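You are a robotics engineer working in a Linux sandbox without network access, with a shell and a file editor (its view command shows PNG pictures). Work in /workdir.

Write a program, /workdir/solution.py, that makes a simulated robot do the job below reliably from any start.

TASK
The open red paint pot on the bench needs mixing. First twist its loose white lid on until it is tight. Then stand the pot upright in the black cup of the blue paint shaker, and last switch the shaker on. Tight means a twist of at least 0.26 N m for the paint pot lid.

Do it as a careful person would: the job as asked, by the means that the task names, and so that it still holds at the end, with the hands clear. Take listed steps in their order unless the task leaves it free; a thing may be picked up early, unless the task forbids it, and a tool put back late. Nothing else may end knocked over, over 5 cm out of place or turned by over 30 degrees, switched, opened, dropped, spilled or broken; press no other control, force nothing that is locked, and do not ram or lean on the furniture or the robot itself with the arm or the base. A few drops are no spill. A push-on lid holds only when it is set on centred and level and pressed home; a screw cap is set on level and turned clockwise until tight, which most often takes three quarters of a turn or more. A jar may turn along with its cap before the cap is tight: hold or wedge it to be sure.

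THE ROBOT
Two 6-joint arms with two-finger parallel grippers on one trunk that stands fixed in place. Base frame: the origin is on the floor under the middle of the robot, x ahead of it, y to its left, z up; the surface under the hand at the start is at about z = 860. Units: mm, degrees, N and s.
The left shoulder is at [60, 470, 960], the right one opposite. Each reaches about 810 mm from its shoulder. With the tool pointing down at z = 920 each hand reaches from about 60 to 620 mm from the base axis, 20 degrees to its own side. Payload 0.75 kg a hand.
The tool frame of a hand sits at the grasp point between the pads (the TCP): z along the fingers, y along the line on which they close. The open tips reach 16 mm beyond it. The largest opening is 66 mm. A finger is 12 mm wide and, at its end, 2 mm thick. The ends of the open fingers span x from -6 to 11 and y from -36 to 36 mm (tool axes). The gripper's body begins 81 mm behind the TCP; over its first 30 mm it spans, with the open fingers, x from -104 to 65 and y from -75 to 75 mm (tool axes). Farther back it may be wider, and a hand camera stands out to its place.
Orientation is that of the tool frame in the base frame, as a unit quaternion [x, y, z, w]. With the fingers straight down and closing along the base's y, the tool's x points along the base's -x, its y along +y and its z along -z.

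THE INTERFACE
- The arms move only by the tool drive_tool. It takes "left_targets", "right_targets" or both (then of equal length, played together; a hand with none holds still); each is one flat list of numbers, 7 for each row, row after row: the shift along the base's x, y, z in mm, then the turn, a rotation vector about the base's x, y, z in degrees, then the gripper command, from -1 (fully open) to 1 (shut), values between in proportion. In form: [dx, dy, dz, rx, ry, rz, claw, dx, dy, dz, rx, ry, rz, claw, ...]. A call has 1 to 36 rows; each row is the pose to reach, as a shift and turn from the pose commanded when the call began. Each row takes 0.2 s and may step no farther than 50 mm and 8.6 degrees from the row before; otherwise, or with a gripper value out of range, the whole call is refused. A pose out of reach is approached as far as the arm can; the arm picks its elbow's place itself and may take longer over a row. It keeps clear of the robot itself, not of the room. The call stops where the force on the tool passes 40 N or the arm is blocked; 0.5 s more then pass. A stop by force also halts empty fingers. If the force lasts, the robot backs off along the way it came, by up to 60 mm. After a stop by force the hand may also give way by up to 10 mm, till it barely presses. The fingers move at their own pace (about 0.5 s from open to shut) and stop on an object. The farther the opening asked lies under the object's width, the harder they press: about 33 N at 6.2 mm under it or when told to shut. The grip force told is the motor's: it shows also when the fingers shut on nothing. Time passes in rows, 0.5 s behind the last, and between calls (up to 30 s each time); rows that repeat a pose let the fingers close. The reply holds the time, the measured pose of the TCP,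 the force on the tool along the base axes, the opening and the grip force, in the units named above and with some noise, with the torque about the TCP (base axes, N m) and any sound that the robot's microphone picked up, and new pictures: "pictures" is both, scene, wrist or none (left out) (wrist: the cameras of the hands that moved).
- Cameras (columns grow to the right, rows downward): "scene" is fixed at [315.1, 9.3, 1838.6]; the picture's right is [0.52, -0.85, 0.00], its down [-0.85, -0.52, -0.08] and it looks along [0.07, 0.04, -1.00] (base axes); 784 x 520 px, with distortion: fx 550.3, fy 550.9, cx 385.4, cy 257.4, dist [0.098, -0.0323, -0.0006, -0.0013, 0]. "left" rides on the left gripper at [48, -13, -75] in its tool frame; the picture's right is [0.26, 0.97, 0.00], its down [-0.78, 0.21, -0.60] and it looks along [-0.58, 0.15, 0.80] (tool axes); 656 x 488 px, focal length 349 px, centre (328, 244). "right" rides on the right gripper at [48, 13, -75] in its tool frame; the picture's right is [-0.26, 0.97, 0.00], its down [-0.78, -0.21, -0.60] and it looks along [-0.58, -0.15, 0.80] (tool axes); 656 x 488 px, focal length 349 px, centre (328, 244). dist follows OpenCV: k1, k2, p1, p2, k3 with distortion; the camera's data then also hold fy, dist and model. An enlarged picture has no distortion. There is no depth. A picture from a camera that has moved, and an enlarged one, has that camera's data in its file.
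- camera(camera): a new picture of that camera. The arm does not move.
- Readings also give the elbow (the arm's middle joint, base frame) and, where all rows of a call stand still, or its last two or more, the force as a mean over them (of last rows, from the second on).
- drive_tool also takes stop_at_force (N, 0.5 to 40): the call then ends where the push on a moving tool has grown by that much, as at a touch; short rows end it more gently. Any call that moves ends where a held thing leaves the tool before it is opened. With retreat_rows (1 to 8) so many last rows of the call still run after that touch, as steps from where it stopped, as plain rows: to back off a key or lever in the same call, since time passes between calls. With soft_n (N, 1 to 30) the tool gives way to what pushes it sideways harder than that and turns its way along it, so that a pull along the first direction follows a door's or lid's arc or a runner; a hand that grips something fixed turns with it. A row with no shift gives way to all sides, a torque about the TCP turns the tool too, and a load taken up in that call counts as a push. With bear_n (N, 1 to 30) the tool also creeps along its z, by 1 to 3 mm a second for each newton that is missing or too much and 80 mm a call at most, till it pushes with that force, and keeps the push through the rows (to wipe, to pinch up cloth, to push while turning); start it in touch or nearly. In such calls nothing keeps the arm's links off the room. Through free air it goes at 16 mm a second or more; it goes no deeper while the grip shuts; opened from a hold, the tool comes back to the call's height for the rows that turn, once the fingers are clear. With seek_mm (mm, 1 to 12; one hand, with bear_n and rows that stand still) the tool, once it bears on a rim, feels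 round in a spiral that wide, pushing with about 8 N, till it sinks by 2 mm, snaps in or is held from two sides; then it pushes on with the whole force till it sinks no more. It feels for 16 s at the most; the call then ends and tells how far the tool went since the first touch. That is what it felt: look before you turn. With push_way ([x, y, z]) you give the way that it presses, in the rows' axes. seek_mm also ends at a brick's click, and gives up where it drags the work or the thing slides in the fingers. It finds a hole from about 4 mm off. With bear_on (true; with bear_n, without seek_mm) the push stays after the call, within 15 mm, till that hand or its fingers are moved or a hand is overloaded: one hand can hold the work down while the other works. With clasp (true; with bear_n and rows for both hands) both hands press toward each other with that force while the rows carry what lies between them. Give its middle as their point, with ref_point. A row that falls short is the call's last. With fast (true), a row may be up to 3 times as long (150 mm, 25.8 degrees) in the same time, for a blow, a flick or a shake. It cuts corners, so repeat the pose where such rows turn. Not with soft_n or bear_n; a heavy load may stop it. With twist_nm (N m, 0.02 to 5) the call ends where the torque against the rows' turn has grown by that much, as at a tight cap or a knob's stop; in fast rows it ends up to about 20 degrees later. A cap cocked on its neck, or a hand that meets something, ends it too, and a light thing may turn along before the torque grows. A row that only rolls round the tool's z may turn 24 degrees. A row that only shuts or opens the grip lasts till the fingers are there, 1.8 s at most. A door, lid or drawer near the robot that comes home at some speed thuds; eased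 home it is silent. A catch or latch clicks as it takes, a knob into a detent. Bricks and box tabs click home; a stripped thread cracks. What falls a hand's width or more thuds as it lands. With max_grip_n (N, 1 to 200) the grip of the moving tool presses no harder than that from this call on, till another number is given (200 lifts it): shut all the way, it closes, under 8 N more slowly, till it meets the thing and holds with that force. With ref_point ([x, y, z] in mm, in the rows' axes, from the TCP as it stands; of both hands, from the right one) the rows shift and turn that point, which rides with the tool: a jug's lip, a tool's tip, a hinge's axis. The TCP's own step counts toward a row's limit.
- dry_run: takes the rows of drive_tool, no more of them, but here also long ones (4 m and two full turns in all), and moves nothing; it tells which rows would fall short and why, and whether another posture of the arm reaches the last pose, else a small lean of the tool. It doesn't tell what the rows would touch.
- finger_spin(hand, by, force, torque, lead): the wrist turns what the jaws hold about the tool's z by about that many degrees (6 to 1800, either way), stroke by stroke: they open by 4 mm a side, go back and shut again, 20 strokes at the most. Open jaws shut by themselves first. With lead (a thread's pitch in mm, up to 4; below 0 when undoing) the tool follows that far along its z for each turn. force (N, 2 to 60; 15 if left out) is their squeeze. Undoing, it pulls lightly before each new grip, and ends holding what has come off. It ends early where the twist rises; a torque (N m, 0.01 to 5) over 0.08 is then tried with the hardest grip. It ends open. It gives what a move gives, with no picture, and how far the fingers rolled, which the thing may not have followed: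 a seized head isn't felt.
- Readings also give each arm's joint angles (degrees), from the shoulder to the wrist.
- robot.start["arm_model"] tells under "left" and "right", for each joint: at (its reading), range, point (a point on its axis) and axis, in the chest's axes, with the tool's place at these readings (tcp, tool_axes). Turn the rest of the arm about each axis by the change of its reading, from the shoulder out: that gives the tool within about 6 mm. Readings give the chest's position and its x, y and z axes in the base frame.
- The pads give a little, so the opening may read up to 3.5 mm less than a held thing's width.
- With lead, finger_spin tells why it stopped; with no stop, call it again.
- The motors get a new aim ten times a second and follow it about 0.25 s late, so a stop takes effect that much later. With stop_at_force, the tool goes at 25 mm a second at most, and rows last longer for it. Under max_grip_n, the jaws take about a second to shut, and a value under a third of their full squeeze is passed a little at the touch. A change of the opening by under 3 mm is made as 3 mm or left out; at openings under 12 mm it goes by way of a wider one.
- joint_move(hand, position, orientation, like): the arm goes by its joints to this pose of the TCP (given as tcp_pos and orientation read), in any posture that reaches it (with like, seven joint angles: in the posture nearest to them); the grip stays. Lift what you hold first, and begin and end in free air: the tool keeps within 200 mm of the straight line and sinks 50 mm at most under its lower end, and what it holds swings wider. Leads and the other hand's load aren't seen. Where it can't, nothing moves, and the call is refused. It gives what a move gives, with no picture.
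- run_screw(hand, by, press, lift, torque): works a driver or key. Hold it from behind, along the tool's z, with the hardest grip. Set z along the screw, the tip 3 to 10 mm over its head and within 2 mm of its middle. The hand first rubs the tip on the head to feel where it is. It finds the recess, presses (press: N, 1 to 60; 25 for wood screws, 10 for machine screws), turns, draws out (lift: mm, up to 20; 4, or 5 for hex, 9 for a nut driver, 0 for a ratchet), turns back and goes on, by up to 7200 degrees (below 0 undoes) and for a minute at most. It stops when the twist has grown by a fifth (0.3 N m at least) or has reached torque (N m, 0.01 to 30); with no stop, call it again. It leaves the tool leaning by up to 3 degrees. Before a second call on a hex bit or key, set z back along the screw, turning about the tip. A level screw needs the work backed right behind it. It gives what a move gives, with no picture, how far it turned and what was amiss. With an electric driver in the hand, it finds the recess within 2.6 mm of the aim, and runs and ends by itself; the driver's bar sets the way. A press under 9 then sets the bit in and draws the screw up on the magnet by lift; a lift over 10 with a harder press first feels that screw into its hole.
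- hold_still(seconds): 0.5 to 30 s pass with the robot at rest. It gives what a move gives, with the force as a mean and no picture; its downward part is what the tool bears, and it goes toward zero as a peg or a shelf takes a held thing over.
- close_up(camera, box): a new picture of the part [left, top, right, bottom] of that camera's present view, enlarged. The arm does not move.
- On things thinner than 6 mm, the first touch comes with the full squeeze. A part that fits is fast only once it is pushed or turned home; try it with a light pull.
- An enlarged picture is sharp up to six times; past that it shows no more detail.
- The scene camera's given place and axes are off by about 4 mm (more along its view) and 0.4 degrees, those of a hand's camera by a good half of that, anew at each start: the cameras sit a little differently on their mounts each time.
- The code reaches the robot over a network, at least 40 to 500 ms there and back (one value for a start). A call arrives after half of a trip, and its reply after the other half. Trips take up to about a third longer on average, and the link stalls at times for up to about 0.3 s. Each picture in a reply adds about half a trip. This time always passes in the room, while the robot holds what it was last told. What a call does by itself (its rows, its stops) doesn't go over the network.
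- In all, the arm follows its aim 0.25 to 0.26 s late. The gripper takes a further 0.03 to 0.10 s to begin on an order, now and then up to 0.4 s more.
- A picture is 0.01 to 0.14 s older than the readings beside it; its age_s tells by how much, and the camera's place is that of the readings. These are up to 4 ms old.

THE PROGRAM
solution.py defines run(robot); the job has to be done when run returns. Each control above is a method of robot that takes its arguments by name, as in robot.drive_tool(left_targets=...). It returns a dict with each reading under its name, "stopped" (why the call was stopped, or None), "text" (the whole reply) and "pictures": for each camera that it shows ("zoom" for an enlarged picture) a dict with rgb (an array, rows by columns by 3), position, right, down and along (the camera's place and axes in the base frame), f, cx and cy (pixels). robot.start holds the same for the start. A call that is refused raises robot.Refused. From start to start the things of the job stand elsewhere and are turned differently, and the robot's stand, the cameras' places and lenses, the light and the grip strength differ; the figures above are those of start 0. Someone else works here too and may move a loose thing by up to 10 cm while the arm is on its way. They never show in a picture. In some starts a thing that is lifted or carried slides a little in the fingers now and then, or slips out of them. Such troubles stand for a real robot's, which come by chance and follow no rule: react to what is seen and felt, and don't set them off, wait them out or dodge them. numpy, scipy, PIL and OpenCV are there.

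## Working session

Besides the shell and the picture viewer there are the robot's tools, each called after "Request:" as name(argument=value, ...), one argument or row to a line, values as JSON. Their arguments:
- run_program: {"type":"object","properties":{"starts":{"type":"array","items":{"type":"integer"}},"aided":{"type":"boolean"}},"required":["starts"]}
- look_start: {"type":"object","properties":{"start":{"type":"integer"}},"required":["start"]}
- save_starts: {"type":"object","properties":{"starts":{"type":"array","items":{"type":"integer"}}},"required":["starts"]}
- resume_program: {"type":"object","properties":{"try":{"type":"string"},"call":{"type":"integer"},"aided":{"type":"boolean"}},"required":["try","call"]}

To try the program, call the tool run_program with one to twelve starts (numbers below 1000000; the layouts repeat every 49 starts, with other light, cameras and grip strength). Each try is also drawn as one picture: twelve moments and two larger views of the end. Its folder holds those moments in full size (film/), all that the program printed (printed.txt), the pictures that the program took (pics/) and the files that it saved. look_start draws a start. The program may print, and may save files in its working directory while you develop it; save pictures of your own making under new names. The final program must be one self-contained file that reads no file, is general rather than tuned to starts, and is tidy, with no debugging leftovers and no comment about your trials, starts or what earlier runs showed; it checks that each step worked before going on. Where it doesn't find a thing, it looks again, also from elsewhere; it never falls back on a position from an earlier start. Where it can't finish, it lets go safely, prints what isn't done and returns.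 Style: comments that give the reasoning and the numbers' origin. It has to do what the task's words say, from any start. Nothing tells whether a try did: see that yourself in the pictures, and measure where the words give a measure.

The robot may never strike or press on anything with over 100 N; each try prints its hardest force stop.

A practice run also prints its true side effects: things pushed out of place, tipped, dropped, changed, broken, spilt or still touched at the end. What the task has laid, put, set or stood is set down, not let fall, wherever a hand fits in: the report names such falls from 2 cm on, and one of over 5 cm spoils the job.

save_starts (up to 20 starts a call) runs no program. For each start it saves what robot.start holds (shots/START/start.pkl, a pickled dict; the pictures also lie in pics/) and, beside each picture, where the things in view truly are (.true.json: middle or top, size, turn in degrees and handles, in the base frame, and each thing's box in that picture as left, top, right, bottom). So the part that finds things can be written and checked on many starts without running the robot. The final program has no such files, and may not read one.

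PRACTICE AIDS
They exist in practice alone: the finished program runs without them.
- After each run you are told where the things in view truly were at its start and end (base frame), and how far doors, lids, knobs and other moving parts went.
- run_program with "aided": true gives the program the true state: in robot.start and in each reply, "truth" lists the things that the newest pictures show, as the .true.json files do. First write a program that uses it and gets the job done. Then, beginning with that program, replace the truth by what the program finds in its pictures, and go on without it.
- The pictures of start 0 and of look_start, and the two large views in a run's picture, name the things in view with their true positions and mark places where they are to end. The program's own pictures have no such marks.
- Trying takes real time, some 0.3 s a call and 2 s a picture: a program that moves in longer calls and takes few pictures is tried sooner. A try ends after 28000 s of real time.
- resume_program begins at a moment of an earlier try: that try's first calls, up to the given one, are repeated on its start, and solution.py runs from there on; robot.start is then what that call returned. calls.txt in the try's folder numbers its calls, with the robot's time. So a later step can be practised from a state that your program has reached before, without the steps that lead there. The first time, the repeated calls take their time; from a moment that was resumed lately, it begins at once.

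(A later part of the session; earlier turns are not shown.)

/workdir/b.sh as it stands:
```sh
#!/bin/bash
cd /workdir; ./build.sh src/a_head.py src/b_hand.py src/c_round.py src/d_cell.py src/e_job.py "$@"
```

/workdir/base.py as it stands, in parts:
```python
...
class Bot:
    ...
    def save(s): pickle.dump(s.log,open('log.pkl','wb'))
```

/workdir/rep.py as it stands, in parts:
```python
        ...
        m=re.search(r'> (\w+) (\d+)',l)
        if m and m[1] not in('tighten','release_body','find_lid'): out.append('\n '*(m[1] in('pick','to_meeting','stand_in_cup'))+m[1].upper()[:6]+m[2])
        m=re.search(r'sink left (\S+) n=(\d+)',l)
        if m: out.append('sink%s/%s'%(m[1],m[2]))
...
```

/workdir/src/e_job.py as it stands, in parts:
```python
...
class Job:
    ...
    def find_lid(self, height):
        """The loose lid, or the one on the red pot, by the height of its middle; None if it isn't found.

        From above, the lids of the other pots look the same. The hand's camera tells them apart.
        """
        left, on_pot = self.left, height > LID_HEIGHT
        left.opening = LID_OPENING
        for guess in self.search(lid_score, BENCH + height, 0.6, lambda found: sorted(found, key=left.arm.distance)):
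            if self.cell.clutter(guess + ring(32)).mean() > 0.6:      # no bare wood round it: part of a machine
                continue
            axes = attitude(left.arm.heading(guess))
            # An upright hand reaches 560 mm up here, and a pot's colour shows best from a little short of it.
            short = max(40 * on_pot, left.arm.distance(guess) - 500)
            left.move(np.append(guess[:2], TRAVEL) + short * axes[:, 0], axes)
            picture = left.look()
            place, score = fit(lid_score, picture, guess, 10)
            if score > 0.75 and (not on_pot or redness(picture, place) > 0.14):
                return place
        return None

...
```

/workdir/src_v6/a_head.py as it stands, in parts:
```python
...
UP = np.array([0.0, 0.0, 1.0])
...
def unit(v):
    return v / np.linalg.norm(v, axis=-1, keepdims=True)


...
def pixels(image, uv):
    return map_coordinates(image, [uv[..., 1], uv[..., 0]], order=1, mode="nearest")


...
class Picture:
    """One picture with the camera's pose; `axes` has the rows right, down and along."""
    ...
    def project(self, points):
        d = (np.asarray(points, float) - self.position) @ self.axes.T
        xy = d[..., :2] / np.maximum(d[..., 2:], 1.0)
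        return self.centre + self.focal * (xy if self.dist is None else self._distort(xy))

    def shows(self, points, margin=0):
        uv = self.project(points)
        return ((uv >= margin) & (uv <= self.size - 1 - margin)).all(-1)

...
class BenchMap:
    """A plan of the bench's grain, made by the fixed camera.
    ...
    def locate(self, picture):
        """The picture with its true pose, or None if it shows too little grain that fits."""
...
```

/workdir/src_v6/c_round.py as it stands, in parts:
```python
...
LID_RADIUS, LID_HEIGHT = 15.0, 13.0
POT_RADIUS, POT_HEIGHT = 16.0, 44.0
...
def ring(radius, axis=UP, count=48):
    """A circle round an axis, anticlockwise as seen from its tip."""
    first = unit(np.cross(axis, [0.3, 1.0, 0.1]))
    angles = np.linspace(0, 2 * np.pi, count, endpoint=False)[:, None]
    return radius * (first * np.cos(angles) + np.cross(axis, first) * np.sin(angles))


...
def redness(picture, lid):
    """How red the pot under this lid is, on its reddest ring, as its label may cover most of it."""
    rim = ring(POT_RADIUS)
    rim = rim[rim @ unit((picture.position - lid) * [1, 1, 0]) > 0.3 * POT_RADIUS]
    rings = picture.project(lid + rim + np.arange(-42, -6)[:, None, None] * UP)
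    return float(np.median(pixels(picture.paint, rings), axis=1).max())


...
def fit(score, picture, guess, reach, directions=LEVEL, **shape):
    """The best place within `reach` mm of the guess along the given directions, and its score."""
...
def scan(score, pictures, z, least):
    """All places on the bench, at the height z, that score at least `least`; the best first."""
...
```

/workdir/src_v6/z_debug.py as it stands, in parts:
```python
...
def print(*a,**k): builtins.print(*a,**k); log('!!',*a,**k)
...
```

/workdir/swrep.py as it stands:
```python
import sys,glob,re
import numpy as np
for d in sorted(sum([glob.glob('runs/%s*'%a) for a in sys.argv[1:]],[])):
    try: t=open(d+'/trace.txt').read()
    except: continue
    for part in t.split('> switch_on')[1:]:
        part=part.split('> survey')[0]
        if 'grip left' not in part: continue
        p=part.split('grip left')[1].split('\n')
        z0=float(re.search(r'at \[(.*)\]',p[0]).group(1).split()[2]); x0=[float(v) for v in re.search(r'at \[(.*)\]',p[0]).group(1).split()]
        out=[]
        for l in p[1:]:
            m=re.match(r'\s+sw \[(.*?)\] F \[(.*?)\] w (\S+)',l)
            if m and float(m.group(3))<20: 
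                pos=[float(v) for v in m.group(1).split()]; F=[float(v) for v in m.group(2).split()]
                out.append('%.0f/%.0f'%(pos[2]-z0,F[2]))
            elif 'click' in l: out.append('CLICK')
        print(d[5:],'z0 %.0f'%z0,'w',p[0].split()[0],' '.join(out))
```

```bash
cd /workdir; python3 rep.py 071 | cut -c1-330; python3 swrep.py 071; grep -H -E "paddle_pose|      red " runs/071*/trace.txt | sed 's/runs\///; s/trace.txt.//'
```

```text
== 071_start12
SURVEY0 
 PICK15 sink7.2/12 touch0.2 gl28.3 START_38 sink4.9/14 lookl(0.63_4.0)_STALE mouth=0.13 
 TO_MEE61 HOLD_B66 settle7 gr29.0 T[.04 .04 .03] REGRIP85 sink-1.0/10 gl28.6 T[.08 .04 .12 .07 .08 .05 .06 .09 .08 .04 .15 .34 .35 .38 -.00 .03 .07] 
 !! Trouble: injected regrip failure. REGRIP124 sink-0.2/8 gl28.6 sink36.4/12 SURVEY162 lid=0.63 lid=0.36 
 PICK192 sink-0.8/9 gl28.6 near_lid=0.68 
 TO_MEE207 HOLD_B211 gr28.6 T[.08 .07 .08] REGRIP224 sink0.5/9 gl28.3 T[.39 .46] 
 !! The lid holds against a twist of 0.38 N m. REGRIP246 sink-0.4/6 gl28.6 
 STAND_262 cd-0.4,-0.2 cd0.6,0.6 fd0.,-0.7 sink0.3/15 SURVEY286 cd0.,0. SWITCH305 gl12.6 ['heard: click'] SURVEY320 
 !! Done: the lid is tight, the pot stands in the cup and the shaker runs.
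== 071_start25
SURVEY0 
 PICK15 sink9.5/11 touch-2.6 gl28.4 START_37 sink5.2/17 mouth=0.39 
 TO_MEE63 HOLD_B66 gr30.1 T[.08 .05 .06] REGRIP80 sink-2.4/10 gl28.4 T[.04 .11 .06 .07 .09 .03 .11 .11 .11 .08 .07 .10 .06 .07 .09 .04 .06 .21 .29 .37 .36 .37 .39 -.04 -.05 .03] 
 !! Trouble: injected regrip failure. REGRIP130 sink-2.7/10 gl28.4 sink36.9/12 SURVEY170 T[.03] 
 PICK188 sink-0.2/8 gl28.4 
 TO_MEE203 T[.03] HOLD_B207 net=0.69 gr29.0 T[.06 .08 .10] REGRIP222 sink-0.3/6 gl28.4 T[.33 .32 .38 .45] 
 !! The lid holds against a twist of 0.37 N m. REGRIP243 sink-0.9/7 gl28.6 
 STAND_260 cd-0.4,-0.1 settle7 cd-0.5,-0.4 fd-0.3,0.3 sink-1.7/11 SURVEY284 SWITCH303 gl12.4 ['heard: click'] SURVEY319 
 !! Done: the lid is tight, the pot stands in the cup and the shaker runs.
== 071_start3
SURVEY0 
 PICK15 sink7.2/11 touch0.2 gl28.6 START_37 sink5.7/17 mouth=0.33 
 TO_MEE62 HOLD_B66 gr29.5 T[-.01 -.00 .01] REGRIP85 sink0.1/10 gl28.5 T[.09 .05 .06 .06 .06 .07 .10 .06 .05 .06 .21 .23 .30 .42 .01 -.03 .08] 
 !! Trouble: injected regrip failure. T[-.00] REGRIP125 sink0.5/13 gl28.3 sink36.4/11 SURVEY166 
 PICK184 sink0.5/13 gl28.6 near_lid=0.58 
 TO_MEE205 HOLD_B209 gr30.1 T[.02 -.02 -.00] REGRIP227 sink-0.5/9 gl28.3 T[.29 .30 .40] 
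 !! The lid holds against a twist of 0.37 N m. REGRIP250 sink-0.2/6 gl28.5 
 STAND_266 cd-0.6,0.2 cd1.8,-0.5 fd0.8,0.9 sink-2.5/15 SURVEY289 cd-0.,0. SWITCH308 settle8 gl11.7 ['heard: click'] SURVEY328 
 !! Done: the lid is tight, the pot stands in the cup and the shaker runs.
== 071_start39
SURVEY0 
 PICK15 sink6.9/14 touch0.1 gl28.3 START_40 sink4.6/17 lookl(0.53_4.2)_STALE mouth=0.19 
 TO_MEE68 HOLD_B72 gr29.7 T[.03 .02 .02] REGRIP91 sink0.6/8 gl28.7 T[.05 .06 .01 .05 .08 .12 .10 .14 .09 .11 .24 .31 .35 .43 .03 .03 .07] 
 !! Trouble: injected regrip failure. REGRIP129 sink-1.4/13 gl28.7 sink35.8/12 SURVEY172 T[.02] 
 PICK190 sink-3.1/11 gl28.3 near_lid=0.67 
 TO_MEE208 T[.03] HOLD_B212 gr29.7 T[.04 .03 .05] REGRIP228 sink0.5/9 gl28.3 T[.32 .34 .40] 
 !! The lid holds against a twist of 0.36 N m. REGRIP251 sink-1.4/10 gl28.3 
 STAND_271 cd-0.6,-0.4 settle8 cd1.7,2.1 fd0.7,-0.2 sink-0.7/10 SURVEY295 SWITCH314 gl12.9 ['heard: click'] SURVEY331 
 !! Done: the lid is tight, the pot stands in the cup and the shaker runs.
== 071_start46
SURVEY0 
 PICK15 sink7.5/12 touch-0.3 gl28.1 START_37 sink5.7/19 lookl(0.66_2.6)_STALE mouth=0.19 
 TO_MEE65 HOLD_B69 gr30.7 T[.10 .06 .03] REGRIP87 sink0.5/11 gl28.5 T[.07 .02 .05 .09 .11 .09 .09 .09 .07 .10 .17 .36 .37 .39 .07 .01 .09] 
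 !! Trouble: injected regrip failure. T[-.01] REGRIP128 sink-0.5/10 gl28.9 sink35.4/12 SURVEY168 lid=0.31 lid=0.49 lid=0.37 
 PICK196 sink0.3/7 gl28.5 
 TO_MEE210 HOLD_B214 lookr(0.81_2.6)_STALE gr30.3 T[.00 .05 .06] REGRIP229 sink-1.6/7 gl28.1 T[.41] 
 !! The lid holds against a twist of 0.37 N m. REGRIP249 sink-0.1/8 gl28.5 
 STAND_267 cd-0.2,-0.4 cd-1.1,-1.8 fd-1.,0.6 sink0.2/18 SURVEY293 cd-0.2,0.2 SWITCH312 gl12.6 ['heard: click'] SURVEY326 
 !! Done: the lid is tight, the pot stands in the cup and the shaker runs.
== 071_start527
SURVEY0 
 PICK15 sink7.5/14 touch-0.3 gl28.0 lookl(0.39_1.5)_STALE START_40 sink5.2/17 lookl(0.40_3.3)_STALE mouth=0.35 
 TO_MEE66 HOLD_B70 gr29.1 T[-.01 .02 -.02] REGRIP86 sink-0.9/14 gl28.6 T[.08 .07 .04 .03 .09 .05 .09 .07 .16 .15 .12 .19 .24 .26 .32 .39 .03 -.02 .03] 
 !! Trouble: injected regrip failure. T[.02] REGRIP130 sink0.6/9 gl28.8 sink37.2/11 SURVEY167 lid=0.06 lid=0.1 
 PICK192 sink-1.0/11 gl28.6 
 TO_MEE210 HOLD_B214 gr29.4 T[.06 .08 .06] REGRIP230 sink-1.5/9 gl28.6 T[.24 .31 .27 .39 .36 .46] 
 !! The lid holds against a twist of 0.39 N m. REGRIP255 sink-0.4/9 gl28.6 
 STAND_273 cd-0.3,-0.4 cd1.3,0.6 fd-0.1,-0.2 sink-0.0/13 SURVEY294 cd0.,0.2 SWITCH313 gl15.7 ['heard: click'] SURVEY326 
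 !! Done: the lid is tight, the pot stands in the cup and the shaker runs.
071_start12 z0 894 w 12.6 -0/-4 0/-6 4/-7 9/-7 12/-9 CLICK 18/-10
071_start25 z0 895 w 12.4 3/-5 6/-6 11/-4 13/-7 CLICK 18/-5
071_start3 z0 893 w 11.7 3/-8 8/-8 CLICK 14/-2
071_start39 z0 893 w 12.9 0/-4 3/-6 4/-8 7/-9 CLICK 18/-7
071_start46 z0 894 w 12.6 1/-3 3/-6 6/-7 11/-5 CLICK 18/-4
071_start527 z0 894 w 15.7 1/-3 5/-8 7/-8 CLICK 13/-8
071_start12/      red 0.12
071_start12/      red -0.39
071_start12/      red 0.16
071_start12/    paddle_pose grasp [526.6 -51.2 894. ] across [ 0.2  0.9 -0.3] pitch 51
071_start25/      red 0.38
071_start25/    paddle_pose grasp [571.6   7.6 894.1] across [ 0.2  1.  -0.2] pitch 51
071_start3/      red 0.43
071_start3/    paddle_pose grasp [575.3  58.9 894.3] across [ 0.1  1.  -0.2] pitch 60
071_start39/      red 0.22
071_start39/    paddle_pose grasp [525.2 -49.5 894. ] across [ 0.2  0.9 -0.3] pitch 51
071_start46/      red 0.46
071_start46/    paddle_pose grasp [565.1  -4.2 894. ] across [ 0.2  1.  -0.2] pitch 51
071_start527/      red 0.31
071_start527/    paddle_pose grasp [529.1  47.5 894.4] across [0.5 0.9 0. ] pitch 66
```

```bash
cd /workdir && sed -n '/> survey 162/,/> pick/p' runs/071_start12/trace.txt | cut -c1-150; ls runs/071_start12/pics/*_left.png | sed 's/.*\///' | tr '\n' ' '; python3 - <<'E'
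import glob,os
from PIL import Image
fs=sorted(glob.glob('/workdir/runs/071_start12/pics/*_left.png'))
zs=[int(os.path.basename(f)[:3]) for f in sorted(glob.glob('/workdir/runs/071_start12/pics/*_zoom.png'))]
z=zs[7]
fs=[f for f in fs if int(os.path.basename(f)[:3])>z][3:9]
m=Image.new('RGB',(1500,800))
for i,f in enumerate(fs): m.paste(Image.open(f).crop((200,90,450,290)).resize((500,400),Image.BICUBIC),((i%3)*500,(i//3)*400))
m.save('/tmp/m.png'); print(fs)
E
```

```text
> survey 162 t=300
      fit cup_score [611.6 -25.6 937. ] d [-0. -0.  0.] 0.98
    find_shaker yaw 0.2
    look 174 left (0.72 1.1)  at [ 281.   338.9 1056.3] shift [ 6.  -5.4 -1.3] tilt [-0.6 -0.6  6. ] w 46.4
    look 176 left (0.70 1.0)  at [ 278.9  171.1 1057.3] shift [ 4.6 -4.7 -1.3] tilt [-0.4 -0.3  5.9] w 46.4
    look 178 left (0.72 0.7)  at [ 279.3   10.1 1053.7] shift [ 3.2 -3.8 -2. ] tilt [-0.5 -0.2  5.8] w 46.4
> find_lid 178 t=327 44.2
    look 180 left (0.67 0.7)  at [424.1 165.9 993.3] shift [ 5.2 -4.2  1.9] tilt [-0.4 -0.2  6. ] w 46.4
      fit lid_score [454.5 144.6 904.2] d [0.  0.6 0. ] 0.96
      red 0.12
    look 182 left (0.76 0.7)  at [ 365.5   77.4 1011.7] shift [ 3.8 -5.4 -0.6] tilt [-0.6  0.   6. ] w 46.4
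      fit lid_score [404.3  26.5 904.2] d [0.  0.8 0. ] 0.63
    look 184 left (0.78 0.9)  at [293.3  28.  998.6] shift [ 3.7 -4.6 -1.8] tilt [-0.5 -0.2  5.9] w 46.4
      fit lid_score [338.9 -62.6 904.2] d [-0.6  0.7  0. ] 0.9
      red -0.39
    look 186 left (0.79 1.0)  at [ 265.1   14.  1001.1] shift [ 3.6 -4.4 -1.6] tilt [-0.4 -0.1  6. ] w 46.4
      fit lid_score [ 351.1 -181.4  904.2] d [  1.  -12.8   0. ] 0.36
    look 188 left (0.71 1.1)  at [ 283.6  340.2 1066.1] shift [ 6.1 -4.8 -0.5] tilt [-0.7 -0.4  6. ] w 46.4
    look 190 left (0.67 1.0)  at [ 277.6  170.  1055.3] shift [ 4.3 -4.8 -1.4] tilt [-0.5 -0.4  5.9] w 46.4
    look 192 left (0.68 0.7)  at [422.1 170.2 999.3] shift [ 5.  -5.4  0. ] tilt [-0.5 -0.2  6. ] w 46.4
      fit lid_score [454.5 144.6 904.2] d [0.7 0.6 0. ] 0.96
      red 0.16
> pick 192 t=359 [454.5 144.6 904.2] 0.0
000_left.png 019_left.png 023_left.png 027_left.png 045_left.png 049_left.png 053_left.png 079_left.png 085_left.png 111_left.png 115_left.png 157_left.png 161_left.png 179_left.png 209_left.png 211_left.png 213_left.png 215_left.png 218_left.png 220_left.png 222_left.png 224_left.png 227_left.png 229_left.png 231_left.png 233_left.png 245_left.png 250_left.png 267_left.png 270_left.png 291_left.png 294_left.png 307_left.png 312_left.png 353_left.png 355_left.png ['/workdir/runs/071_start12/pics/215_left.png', '/workdir/runs/071_start12/pics/218_left.png', '/workdir/runs/071_start12/pics/220_left.png', '/workdir/runs/071_start12/pics/222_left.png', '/workdir/runs/071_start12/pics/224_left.png', '/workdir/runs/071_start12/pics/227_left.png']
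```

View /tmp/m.png

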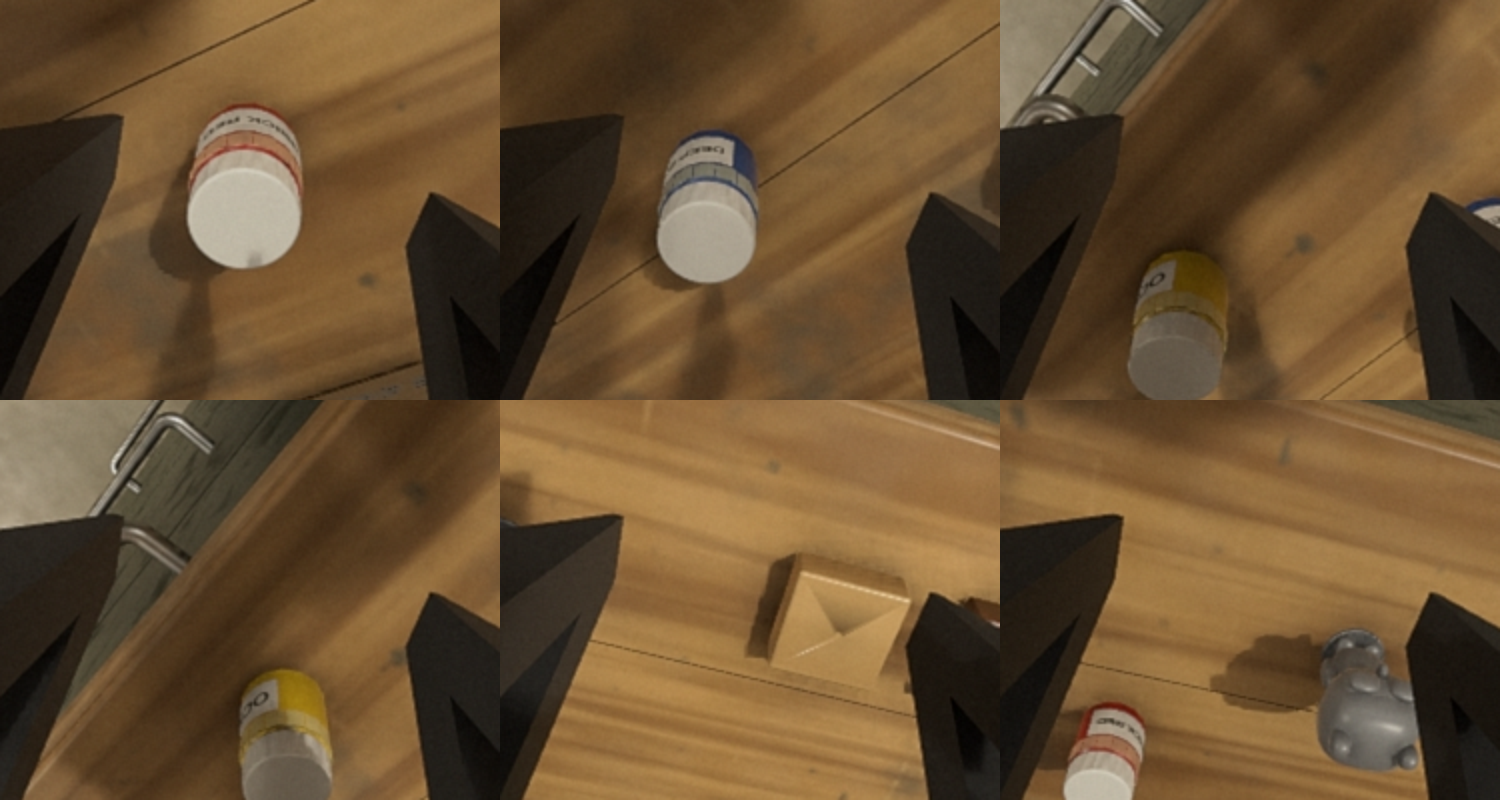

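```bash
cd /workdir && cat > /tmp/rd.py <<'E'
import json,sys,glob,os
from PIL import Image
exec(''.join(open('/workdir/src/%s.py'%n).read() for n in 'a_head b_hand c_round'.split()))
np.set_printoptions(precision=0,suppress=True,linewidth=200)
def load(p):
    d=json.load(open(p+'.json')); d['rgb']=np.array(Image.open(p+'.png').convert('RGB')); return d
def red2(picture, lid):
    rim = ring(POT_RADIUS)
    rim = rim[rim @ unit((picture.position - lid) * [1, 1, 0]) > 0.3 * POT_RADIUS]
    rings = picture.project(lid + rim + np.arange(-42, -6)[:, None, None] * UP)
    return float(np.median(pixels(picture.paint, rings).max(0)))
for d in sorted(glob.glob('/workdir/runs/071_start*'))+['/workdir/runs/062_start527']:
    zs=sorted(glob.glob(d+'/pics/*_zoom.png')); num=lambda f:int(os.path.basename(f)[:3])
    bm=BenchMap([Picture(load(f[:-4])) for f in zs[:6]])
    views=[Picture(load(f[:-4])) for f in zs[7:13]]
    lids=scan(lid_score,views,904.2,0.6)[:3]
    fs=[f for f in sorted(glob.glob(d+'/pics/*_left.png')) if num(f)>num(zs[7])][:7]
    out={}
    for f in fs:
        p=bm.locate(Picture(load(f[:-4])))
        if p is None: continue
        for k,l in enumerate(lids):
            if not p.shows(l,30): continue
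            q,s=fit(lid_score,p,l,6)
            if s>.7: out.setdefault(str(l[:2]),[]).append('%.2f/%.2f'%(redness(p,q),red2(p,q)))
    print(os.path.basename(d)); [print('   ',k,*v) for k,v in out.items()]
E
python3 /tmp/rd.py
```

```text
071_start12
    [455. 144.] 0.24/0.31 0.12/0.12 0.33/0.38
    [404.  26.] 0.10/0.11
    [340. -63.] -0.39/-0.35 -0.38/-0.35
071_start25
    [499. 205.] 0.27/0.28 0.38/0.38 0.17/0.22 0.25/0.28 0.24/0.27
071_start3
    [504. 254.] 0.55/0.56 0.43/0.43 0.22/0.22 0.30/0.31
    [482. 201.] 0.10/0.11
071_start39
    [453. 145.] 0.53/0.57 0.22/0.29 0.15/0.18 0.17/0.26
    [433. -21.] 0.08/0.10
071_start46
    [494. 190.] 0.68/0.68 0.33/0.33 0.31/0.31 0.66/0.66
    [407.  40.] -0.17/-0.17
071_start527
    [456. 243.] 0.64/0.64 0.20/0.20 0.67/0.67
    [419.  36.] -0.35/-0.31 -0.05/-0.05
062_start527
    [456. 243.] 0.69/0.72 0.19/0.19 0.67/0.70
    [419.  36.] -0.34/-0.33 -0.06/-0.05
```

```bash
cd /workdir && python3 - <<'E'
s=open('/tmp/rd.py').read()
s=s.replace("    return float(np.median(pixels(picture.paint, rings).max(0)))","    a=np.median(pixels(picture.paint-picture.blue, rings),axis=1)\n    return ' '.join('%d'%(100*v) for v in a[::2])")
s=s.replace("append('%.2f/%.2f'%(redness(p,q),red2(p,q)))","append('\\n        %4.0f: %s'%(np.hypot(*(p.position-q)[:2]),red2(p,q)))")
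s=s.replace("+['/workdir/runs/062_start527']","")
open('/tmp/rd2.py','w').write(s)
E
python3 /tmp/rd2.py
```

```text
071_start12
    [455. 144.] 
         225: -5 6 21 19 4 -3 -4 -5 -5 -5 -4 -2 0 3 3 2 4 10 
          85: -7 0 4 4 0 -2 -4 -5 -5 -4 -3 -2 0 1 0 0 1 8 
         137: -8 8 26 24 3 -2 -4 -5 -5 -5 -4 -2 0 6 4 1 1 10
    [404.  26.] 
         176: -12 -3 6 9 4 -1 -4 -6 -6 -6 -6 -5 -5 -4 -6 -8 -8 -7
    [340. -63.] 
         151: -72 -93 -99 -72 -66 -67 -71 -73 -71 -71 -72 -66 -55 -42 -40 -39 -39 -43 
         158: -63 -86 -96 -78 -64 -68 -69 -68 -68 -69 -71 -66 -52 -40 -42 -39 -39 -41
071_start25
    [499. 205.] 
         272: 6 20 26 13 4 1 1 1 0 0 1 3 8 11 9 9 12 17 
          85: 6 17 25 30 35 37 33 29 27 27 24 22 16 9 6 6 9 16 
          54: 1 8 12 12 11 10 11 11 10 9 7 6 7 6 4 5 8 12 
          54: 0 9 17 16 16 16 15 12 16 14 8 7 11 7 3 3 5 14 
          50: 1 14 20 19 21 20 14 14 13 14 11 9 12 9 3 2 4 13
071_start3
    [504. 254.] 
         288: -1 10 34 49 53 53 49 50 48 47 48 51 38 19 9 4 7 14 
          90: -4 9 27 34 38 40 41 41 42 41 38 33 23 14 6 2 3 11 
          54: -7 0 7 13 16 18 20 21 21 20 20 18 13 8 2 1 1 6 
          53: -8 3 17 24 27 27 27 26 29 29 28 26 20 10 2 0 0 7
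    [482. 201.] 
         251: -11 0 9 -1 4 0 -2 -3 -3 -3 -3 -2 -2 -2 -3 -6 -7 -4
071_start39
    [453. 145.] 
         219: 0 15 37 43 45 47 49 52 53 51 51 46 36 22 10 5 8 18 
          85: -4 9 20 18 8 2 0 0 0 0 0 1 6 8 5 2 4 12 
          57: -6 0 5 5 4 0 0 -1 0 0 0 2 4 5 4 1 3 9 
          55: -5 7 15 12 3 0 -1 -1 -1 0 1 2 8 8 3 1 1 9
    [433. -21.] 
         201: -10 0 7 0 0 1 0 -2 -2 -3 -2 -2 -1 -1 -2 -4 -6 -4
071_start46
    [494. 190.] 
         257: 1 19 46 59 64 63 66 67 66 66 67 61 44 23 10 7 11 17 
          67: -1 4 14 23 26 28 30 31 32 32 30 25 20 13 7 3 5 12 
          93: -2 6 17 25 26 27 27 28 29 31 31 26 21 13 6 5 7 16 
         259: 0 19 44 60 60 60 61 61 63 65 64 61 45 24 10 7 10 16
    [407.  40.] 
          97: -42 -56 -59 -43 -23 -18 -19 -19 -18 -17 -16 -17 -24 -32 -33 -32 -34 -38
071_start527
    [456. 243.] 
         237: -5 13 42 59 62 62 63 63 63 62 59 51 34 16 5 2 6 12 
          63: -9 -2 6 12 17 18 20 20 19 18 15 12 7 4 1 0 2 6 
         238: -8 10 35 51 60 64 66 62 62 64 63 54 37 17 5 2 4 8
    [419.  36.] 
         115: -55 -73 -66 -60 -62 -62 -61 -63 -63 -60 -55 -47 -39 -34 -39 -37 -39 -42 
         193: -45 -51 -40 -23 -11 -6 -5 -6 -6 -5 -6 -9 -16 -24 -33 -36 -38 -36
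```

```bash
cd /workdir && cat > /tmp/rd3.py <<'E'
import json,sys,glob,os
from PIL import Image
from multiprocessing import Pool
exec(''.join(open('/workdir/src/%s.py'%n).read() for n in 'a_head b_hand c_round'.split()))
np.set_printoptions(precision=0,suppress=True,linewidth=200)
def load(p):
    d=json.load(open(p+'.json')); d['rgb']=np.array(Image.open(p+'.png').convert('RGB')); return d
def red2(picture, lid):
    rim = ring(POT_RADIUS)
    rim = rim[rim @ unit((picture.position - lid) * [1, 1, 0]) > 0.3 * POT_RADIUS]
    rings = picture.project(lid + rim + np.arange(-30, -6)[:, None, None] * UP)
    white = np.median(pixels(picture.paint, picture.project(lid + ring(8) + LID_HEIGHT / 2 * UP)))
    return float(np.median(pixels(picture.paint, rings), axis=1).max() - white)
num=lambda f:int(os.path.basename(f)[:3])
def one(d):
    zs=sorted(glob.glob(d+'/pics/*_zoom.png'))
    if len(zs)<13: return ''
    k=int(d.split('start')[1])%49
    t=json.load(open(f'/workdir/shots/{k}/pics/000_scene.true.json'))['things']
    first=[Picture(load(f[:-4])) for f in zs[:6]]; bm=BenchMap(first)
    pots={('blue' if x['yaw']==-85 else 'yell'):np.array(x['centre'][:2]+[904.2]) for x in t if x['name']=='paint pot lid' and x['centre'][2]>890}
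    fs=sorted(glob.glob(d+'/pics/*_left.png'))[1:7]
    if '071' in d or '062_start527' in d or '047_start3' in d or '047_start25' in d:
        fs+=[f for f in sorted(glob.glob(d+'/pics/*_left.png')) if num(f)>num(zs[7])][:7]
        for l in scan(lid_score,[Picture(load(f[:-4])) for f in zs[7:13]],904.2,0.85):
            if all(np.linalg.norm(l-p)>20 for p in pots.values()): pots['RED']=l
    out={}
    for f in fs:
        p=bm.locate(Picture(load(f[:-4])))
        if p is None: continue
        for n,l in pots.items():
            if not p.shows(l,30) or (n=='RED' and num(f)<num(zs[7])): continue
            q,s=fit(lid_score,p,l,12)
            if s>.6: out.setdefault(n,[]).append('%d/%d'%(100*redness(p,q),100*red2(p,q)))
    return os.path.basename(d)+' '+'  '.join(k+' '+' '.join(v) for k,v in out.items())
ds=sorted(glob.glob('/workdir/runs/071_start*')+glob.glob('/workdir/runs/062_start*')+glob.glob('/workdir/runs/058_start*'))+['/workdir/runs/047_start3','/workdir/runs/047_start25']
for r in Pool(4).map(one,ds): print(r)
E
time python3 /tmp/rd3.py
```

```text
058_start358 
058_start410 
058_start411 
058_start412 
058_start413 
058_start414 
058_start415 blue 10/6 10/8
058_start416 blue 7/2
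058_start417 
058_start418 blue 10/3
058_start419 blue 6/2 5/4
058_start420 blue 3/4 4/6
062_start505 
062_start518 
062_start519 blue 10/4 10/5
062_start520 
062_start521 
062_start522 
062_start523 
062_start524 blue 10/2 11/5
062_start525 blue 10/4 12/5
062_start526 
062_start527 yell -7/-30 -33/-26 -5/0  RED 68/75 18/25 66/73
062_start528 
071_start12 blue 0/3 7/6 9/1 9/2  RED 23/19 12/18 32/24  yell -39/-32 -37/-31
071_start25 RED 27/25 37/34 17/18 24/26 23/24
071_start3 blue 5/6 9/1  RED 55/54 42/46 21/25 29/33  yell -4/-1
071_start39 yell -34/-31 -35/-32  RED 53/56 21/24 15/18 17/20  blue 8/2
071_start46 blue 6/2 6/2 6/2  RED 67/70 32/34 31/33 66/68  yell -33/-31 -16/-14
071_start527 yell -6/-31 -34/-28 -5/0  blue 11/2  RED 63/70 20/26 66/72
047_start3 blue 6/5 9/2 8/3 -1/5 10/3  RED 25/24 13/16  yell -3/0 -35/-32 -11/-9
047_start25 RED 33/18 23/25 68/69 62/59 65/65
real	1m40.504s
user	3m5.960s
sys	0m7.638s
```

```bash
cd /workdir && python3 - <<'E'
def sub(f,a,b):
    s=open(f).read(); assert s.count(a)==1,(f,a,s.count(a)); open(f,'w').write(s.replace(a,b))
C='src/c_round.py'
sub(C,'''    """How red the pot under this lid is, on its reddest ring, as its label may cover most of it."""
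''','''    """How much redder than this lid the pot under it is: about 0.2 or more for red paint, else under 0.1.

    The reddest ring counts, as the label may cover most of the pot. The foot is left out: blue paint
    blurred with the wood looks red.
    """
''')
sub(C,'''    rings = picture.project(lid + rim + np.arange(-42, -6)[:, None, None] * UP)
    return float(np.median(pixels(picture.paint, rings), axis=1).max())
''','''    rings = pixels(picture.paint, picture.project(lid + rim + np.arange(-30, -6)[:, None, None] * UP))
    white = pixels(picture.paint, picture.project(lid + ring(8) + LID_HEIGHT / 2 * UP))
    return float(np.median(rings, axis=1).max() - np.median(white))
''')
sub('src/e_job.py',"redness(picture, place) > 0.14","redness(picture, place) > 0.12")
E
./b.sh && awk 'length>120' solution.py; python3 -m pyflakes solution.py 2>&1 | head; python3 -c "import ast;ast.parse(open('/workdir/solution.py').read())"; cp solution.py solution_final_candidate.py; rm -rf src_v6; cp -r src src_v6; md5sum solution.py; wc -l solution.py; python3 -c "print([(n,n%49) for n in (603,625,619,607,627,613,700,701,702,704,705,708)])"
```

```text
python3.13: No module named pyflakes
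450f864f0958ba74e314dcff66f7e9ea  solution.py
1289 solution.py
[(603, 15), (625, 37), (619, 31), (607, 19), (627, 39), (613, 25), (700, 14), (701, 15), (702, 16), (704, 18), (705, 19), (708, 22)]
```

Request:
run_program(
  starts=[603,625,619,607,627,613,686,690,693,696,699,730],
)

```text
start 603: the program ran to its end; ended at 339 s after 245 calls; force stops 0; side effects: none; picture: runs/072_start603/film.png
truly, at the start (base frame, mm): paint pot middle [492.0, 209.0, 882.0], turned -177.0 degrees; paint shaker cup seat top [608.0, -20.0, 930.0], turned -90.0 degrees; paint shaker mode switch middle [530.0, -48.0, 887.0], turned to -0.0 degrees (shut 0.0, open 40.0); paint pot lid middle [415.0, -60.0, 903.0], turned -60.0 degrees; unpainted cat figure middle [350.0, -170.0, 892.0], turned -80.0 degrees; paint pot middle [415.0, -60.0, 882.0], turned -60.0 degrees; unpainted owl figure middle [380.0, 250.0, 894.0], turned -90.0 degrees; paint pot lid middle [480.0, 30.0, 903.0], turned -85.0 degrees; paint pot middle [480.0, 30.0, 882.0], turned -85.0 degrees; bench drill feed lever middle [551.0, 414.0, 1182.0], turned to -0.0 degrees (shut 0.0, open 60.0); paint pot lid middle [450.0, 150.0, 866.0], turned 180.0 degrees; plinth middle [370.0, 400.0, 871.0], turned -90.0 degrees; bench drill power switch middle [535.0, 470.0, 1094.0], turned to -0.0 degrees (shut 0.0, open 40.0); paint shaker cup middle [608.0, -20.0, 933.0], slid to -0.0 (shut 0.0, open 4.0); ultrasonic cleaner start key middle [546.0, 145.0, 902.0], slid to -0.0 (shut 0.0, open 3.0); paint shaker middle [600.0, -20.0, 890.0], turned -90.0 degrees
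truly, at the end (base frame, mm): paint pot middle [610.0, -24.0, 952.0], turned -11.0 degrees; paint shaker cup seat top [608.0, -21.0, 930.0], turned -90.0 degrees; paint shaker mode switch middle [529.0, -48.0, 899.0], turned to 39.9 degrees (shut 0.0, open 40.0); unpainted cat figure middle [350.0, -170.0, 892.0], turned -80.0 degrees; paint pot lid middle [415.0, -60.0, 903.0], turned -60.0 degrees; bench drill power switch middle [535.0, 470.0, 1094.0], turned to -0.0 degrees (shut 0.0, open 40.0); bench drill feed lever middle [551.0, 414.0, 1182.0], turned to -0.0 degrees (shut 0.0, open 60.0); paint pot middle [415.0, -60.0, 882.0], turned -60.0 degrees; plinth middle [370.0, 480.0, 871.0], turned -90.0 degrees; plinth middle [370.0, 400.0, 871.0], turned -90.0 degrees; bench drill quill middle [580.0, 470.0, 1027.0], slid to 0.0 (shut 0.0, open 56.0); filament spool middle [380.0, 635.0, 883.0], turned -40.0 degrees; paint pot lid middle [480.0, 30.0, 903.0], turned -85.0 degrees; bench drill chuck middle [580.0, 470.0, 992.0], turned to -0.0 degrees (shut 0.0, open 360.0); unpainted owl figure middle [380.0, 250.0, 894.0], turned -90.0 degrees; paint pot middle [480.0, 30.0, 882.0], turned -85.0 degrees
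truly, parts that move: paint shaker mode switch turns from 0 (shut) to 40 (open) degrees: -0 at the start, -0 to 40 on the way, 39.9 at the end; bench drill feed lever turns from 0 (shut) to 60 (open) degrees: -0 at the start, -0 to -0 on the way, -0 at the end; bench drill power switch turns from 0 (shut) to 40 (open) degrees: -0 at the start, -0 to -0 on the way, -0 at the end; paint shaker cup slides from 0 (shut) to 4 (open) mm: -0 at the start, -0 to 0.1 on the way, 0 at the end; ultrasonic cleaner start key slides from 0 (shut) to 3 (open) mm: -0 at the start, -0 to -0 on the way, -0 at the end; bench drill quill slides from 0 (shut) to 56 (open) mm: 0 at the start, 0 to 0 on the way, 0 at the end; bench drill chuck turns from 0 (shut) to 360 (open) degrees: -0 at the start, -0 to -0 on the way, -0 at the end; bench drill bit slides from 0 (shut) to 14 (open) mm: -0 at the start, -0 to -0 on the way, -0 at the end
The lid holds against a twist of 0.36 N m.
Done: the lid is tight, the pot stands in the cup and the shaker runs.

start 625: the program ran to its end; ended at 305 s after 233 calls; force stops 0; side effects: none; picture: runs/072_start625/film.png
truly, at the start (base frame, mm): paint pot middle [371.0, 106.0, 882.0], turned -94.0 degrees; paint shaker cup seat top [608.0, 80.0, 930.0], turned -90.0 degrees; paint shaker mode switch middle [530.0, 52.0, 887.0], turned to -0.0 degrees (shut 0.0, open 40.0); unpainted owl figure middle [380.0, 350.0, 894.0], turned -90.0 degrees; paint pot lid middle [450.0, 250.0, 866.0], turned 180.0 degrees; ultrasonic cleaner start key middle [546.0, 245.0, 902.0], slid to -0.0 (shut 0.0, open 3.0); sponge middle [350.0, -530.0, 876.0]; paint pot lid middle [480.0, 130.0, 903.0], turned -85.0 degrees; spray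 booth fan switch middle [435.0, -445.0, 896.0], turned to -0.0 degrees (shut 0.0, open 40.0); bench drill feed lever middle [551.0, 514.0, 1182.0], turned to -0.0 degrees (shut 0.0, open 60.0); paint pot middle [480.0, 130.0, 882.0], turned -85.0 degrees; plinth middle [370.0, 500.0, 871.0], turned -90.0 degrees; bench drill power switch middle [535.0, 570.0, 1094.0], turned to -0.0 degrees (shut 0.0, open 40.0); paint pot lid middle [415.0, 40.0, 903.0], turned -60.0 degrees; paint pot middle [415.0, 40.0, 882.0], turned -60.0 degrees; cleaner tank middle [665.0, 300.0, 955.0], turned -180.0 degrees
truly, at the end (base frame, mm): paint pot middle [608.0, 80.0, 952.0], turned 82.0 degrees; paint shaker cup seat top [607.0, 78.0, 930.0], turned -91.0 degrees; paint shaker mode switch middle [528.0, 55.0, 899.0], turned to 39.9 degrees (shut 0.0, open 40.0); unpainted cat figure middle [350.0, -70.0, 892.0], turned -80.0 degrees; bench drill feed lever middle [551.0, 514.0, 1182.0], turned to -0.0 degrees (shut 0.0, open 60.0); bench drill power switch middle [535.0, 570.0, 1094.0], turned to -0.0 degrees (shut 0.0, open 40.0); unpainted owl figure middle [380.0, 350.0, 894.0], turned -90.0 degrees; plinth middle [370.0, 500.0, 871.0], turned -90.0 degrees; paint pot lid middle [415.0, 40.0, 903.0], turned -60.0 degrees; plinth middle [370.0, 580.0, 871.0], turned -90.0 degrees; paint pot middle [415.0, 40.0, 882.0], turned -60.0 degrees; spray booth turntable middle [560.0, -261.0, 880.0], turned to 0.0 degrees (shut 0.0, open 360.0); bench drill quill middle [580.0, 570.0, 1027.0], slid to 0.0 (shut 0.0, open 56.0); bench drill chuck middle [580.0, 570.0, 992.0], turned to -0.0 degrees (shut 0.0, open 360.0); filament spool middle [380.0, 735.0, 883.0], turned -40.0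 degrees; bench drill middle [620.0, 570.0, 1010.0], turned -90.0 degrees
truly, parts that move: paint shaker mode switch turns from 0 (shut) to 40 (open) degrees: -0 at the start, -0 to 40 on the way, 39.9 at the end; ultrasonic cleaner start key slides from 0 (shut) to 3 (open) mm: -0 at the start, -0 to -0 on the way, -0 at the end; spray booth fan switch turns from 0 (shut) to 40 (open) degrees: -0 at the start, -0 to -0 on the way, -0 at the end; bench drill feed lever turns from 0 (shut) to 60 (open) degrees: -0 at the start, -0 to -0 on the way, -0 at the end; bench drill power switch turns from 0 (shut) to 40 (open) degrees: -0 at the start, -0 to -0 on the way, -0 at the end; bench drill quill slides from 0 (shut) to 56 (open) mm: 0 at the start, 0 to 0 on the way, 0 at the end; bench drill chuck turns from 0 (shut) to 360 (open) degrees: -0 at the start, -0 to -0 on the way, -0 at the end; paint shaker cup slides from 0 (shut) to 4 (open) mm: -0 at the start, -0 to 0.1 on the way, 0.1 at the end
The lid holds against a twist of 0.35 N m.
Done: the lid is tight, the pot stands in the cup and the shaker runs.

start 619: the program ran to its end; ended at 379 s after 283 calls; force stops 0; side effects: none; picture: runs/072_start619/film.png
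truly, at the start (base frame, mm): paint pot middle [549.0, 180.0, 882.0], turned 70.0 degrees; paint shaker cup seat top [658.0, 30.0, 930.0], turned -90.0 degrees; paint shaker mode switch middle [580.0, 2.0, 887.0], turned to -0.0 degrees (shut 0.0, open 40.0); unpainted cat figure middle [400.0, -120.0, 892.0], turned -80.0 degrees; unpainted owl figure middle [430.0, 300.0, 894.0], turned -90.0 degrees; paint pot lid middle [464.0, -10.0, 903.0], turned -60.0 degrees; paint pot middle [464.0, -10.0, 882.0], turned -60.0 degrees; paint pot lid middle [500.0, 200.0, 866.0], turned 180.0 degrees; paint pot lid middle [529.0, 80.0, 903.0], turned -85.0 degrees; paint pot middle [529.0, 80.0, 882.0], turned -85.0 degrees; ultrasonic cleaner start key middle [596.0, 195.0, 902.0], slid to -0.0 (shut 0.0, open 3.0); plinth middle [420.0, 450.0, 871.0], turned -90.0 degrees; bench drill feed lever middle [602.0, 464.0, 1182.0], turned to -0.0 degrees (shut 0.0, open 60.0); paint shaker cup middle [658.0, 30.0, 933.0], slid to -0.0 (shut 0.0, open 4.0); plinth middle [420.0, 530.0, 871.0], turned -90.0 degrees; paint shaker middle [650.0, 30.0, 890.0], turned -90.0 degrees
truly, at the end (base frame, mm): paint pot middle [657.0, 25.0, 952.0], turned 104.0 degrees; paint shaker cup seat top [658.0, 28.0, 930.0], turned -90.0 degrees; paint shaker mode switch middle [580.0, 1.0, 899.0], turned to 39.9 degrees (shut 0.0, open 40.0); unpainted cat figure middle [400.0, -120.0, 892.0], turned -80.0 degrees; paint pot lid middle [464.0, -10.0, 903.0], turned -60.0 degrees; bench drill power switch middle [585.0, 520.0, 1094.0], turned to -0.0 degrees (shut 0.0, open 40.0); bench drill feed lever middle [602.0, 464.0, 1182.0], turned to -0.0 degrees (shut 0.0, open 60.0); plinth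 middle [420.0, 450.0, 871.0], turned -90.0 degrees; paint pot middle [464.0, -10.0, 882.0], turned -60.0 degrees; plinth middle [420.0, 530.0, 871.0], turned -90.0 degrees; unpainted owl figure middle [430.0, 300.0, 894.0], turned -90.0 degrees; filament spool middle [430.0, 685.0, 883.0], turned -40.0 degrees; bench drill quill middle [630.0, 520.0, 1027.0], slid to 0.0 (shut 0.0, open 56.0); spray booth turntable middle [610.0, -311.0, 880.0], turned to 0.0 degrees (shut 0.0, open 360.0); bench drill chuck middle [630.0, 520.0, 992.0], turned to -0.0 degrees (shut 0.0, open 360.0); paint pot lid middle [529.0, 80.0, 903.0], turned -85.0 degrees
truly, parts that move: paint shaker mode switch turns from 0 (shut) to 40 (open) degrees: -0 at the start, -0 to 40 on the way, 39.9 at the end; ultrasonic cleaner start key slides from 0 (shut) to 3 (open) mm: -0 at the start, -0 to -0 on the way, -0 at the end; bench drill feed lever turns from 0 (shut) to 60 (open) degrees: -0 at the start, -0 to -0 on the way, -0 at the end; paint shaker cup slides from 0 (shut) to 4 (open) mm: -0 at the start, -0 to 0.4 on the way, 0.1 at the end; bench drill quill slides from 0 (shut) to 56 (open) mm: 0 at the start, 0 to 0 on the way, 0 at the end; bench drill chuck turns from 0 (shut) to 360 (open) degrees: -0 at the start, -0 to -0 on the way, -0 at the end; spray booth turntable turns from 0 (shut) to 360 (open) degrees: 0 at the start, 0 to 0 on the way, 0 at the end; paint shaker shaft slides from -3 (shut) to 3 (open) mm: 0 at the start, 0 to 0 on the way, 0 at the end
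The lid holds against a twist of 0.36 N m.
Done: the lid is tight, the pot stands in the cup and the shaker runs.

start 607: the program ran to its end; ended at 309 s after 232 calls; force stops 0; side effects: none; picture: runs/072_start607/film.png
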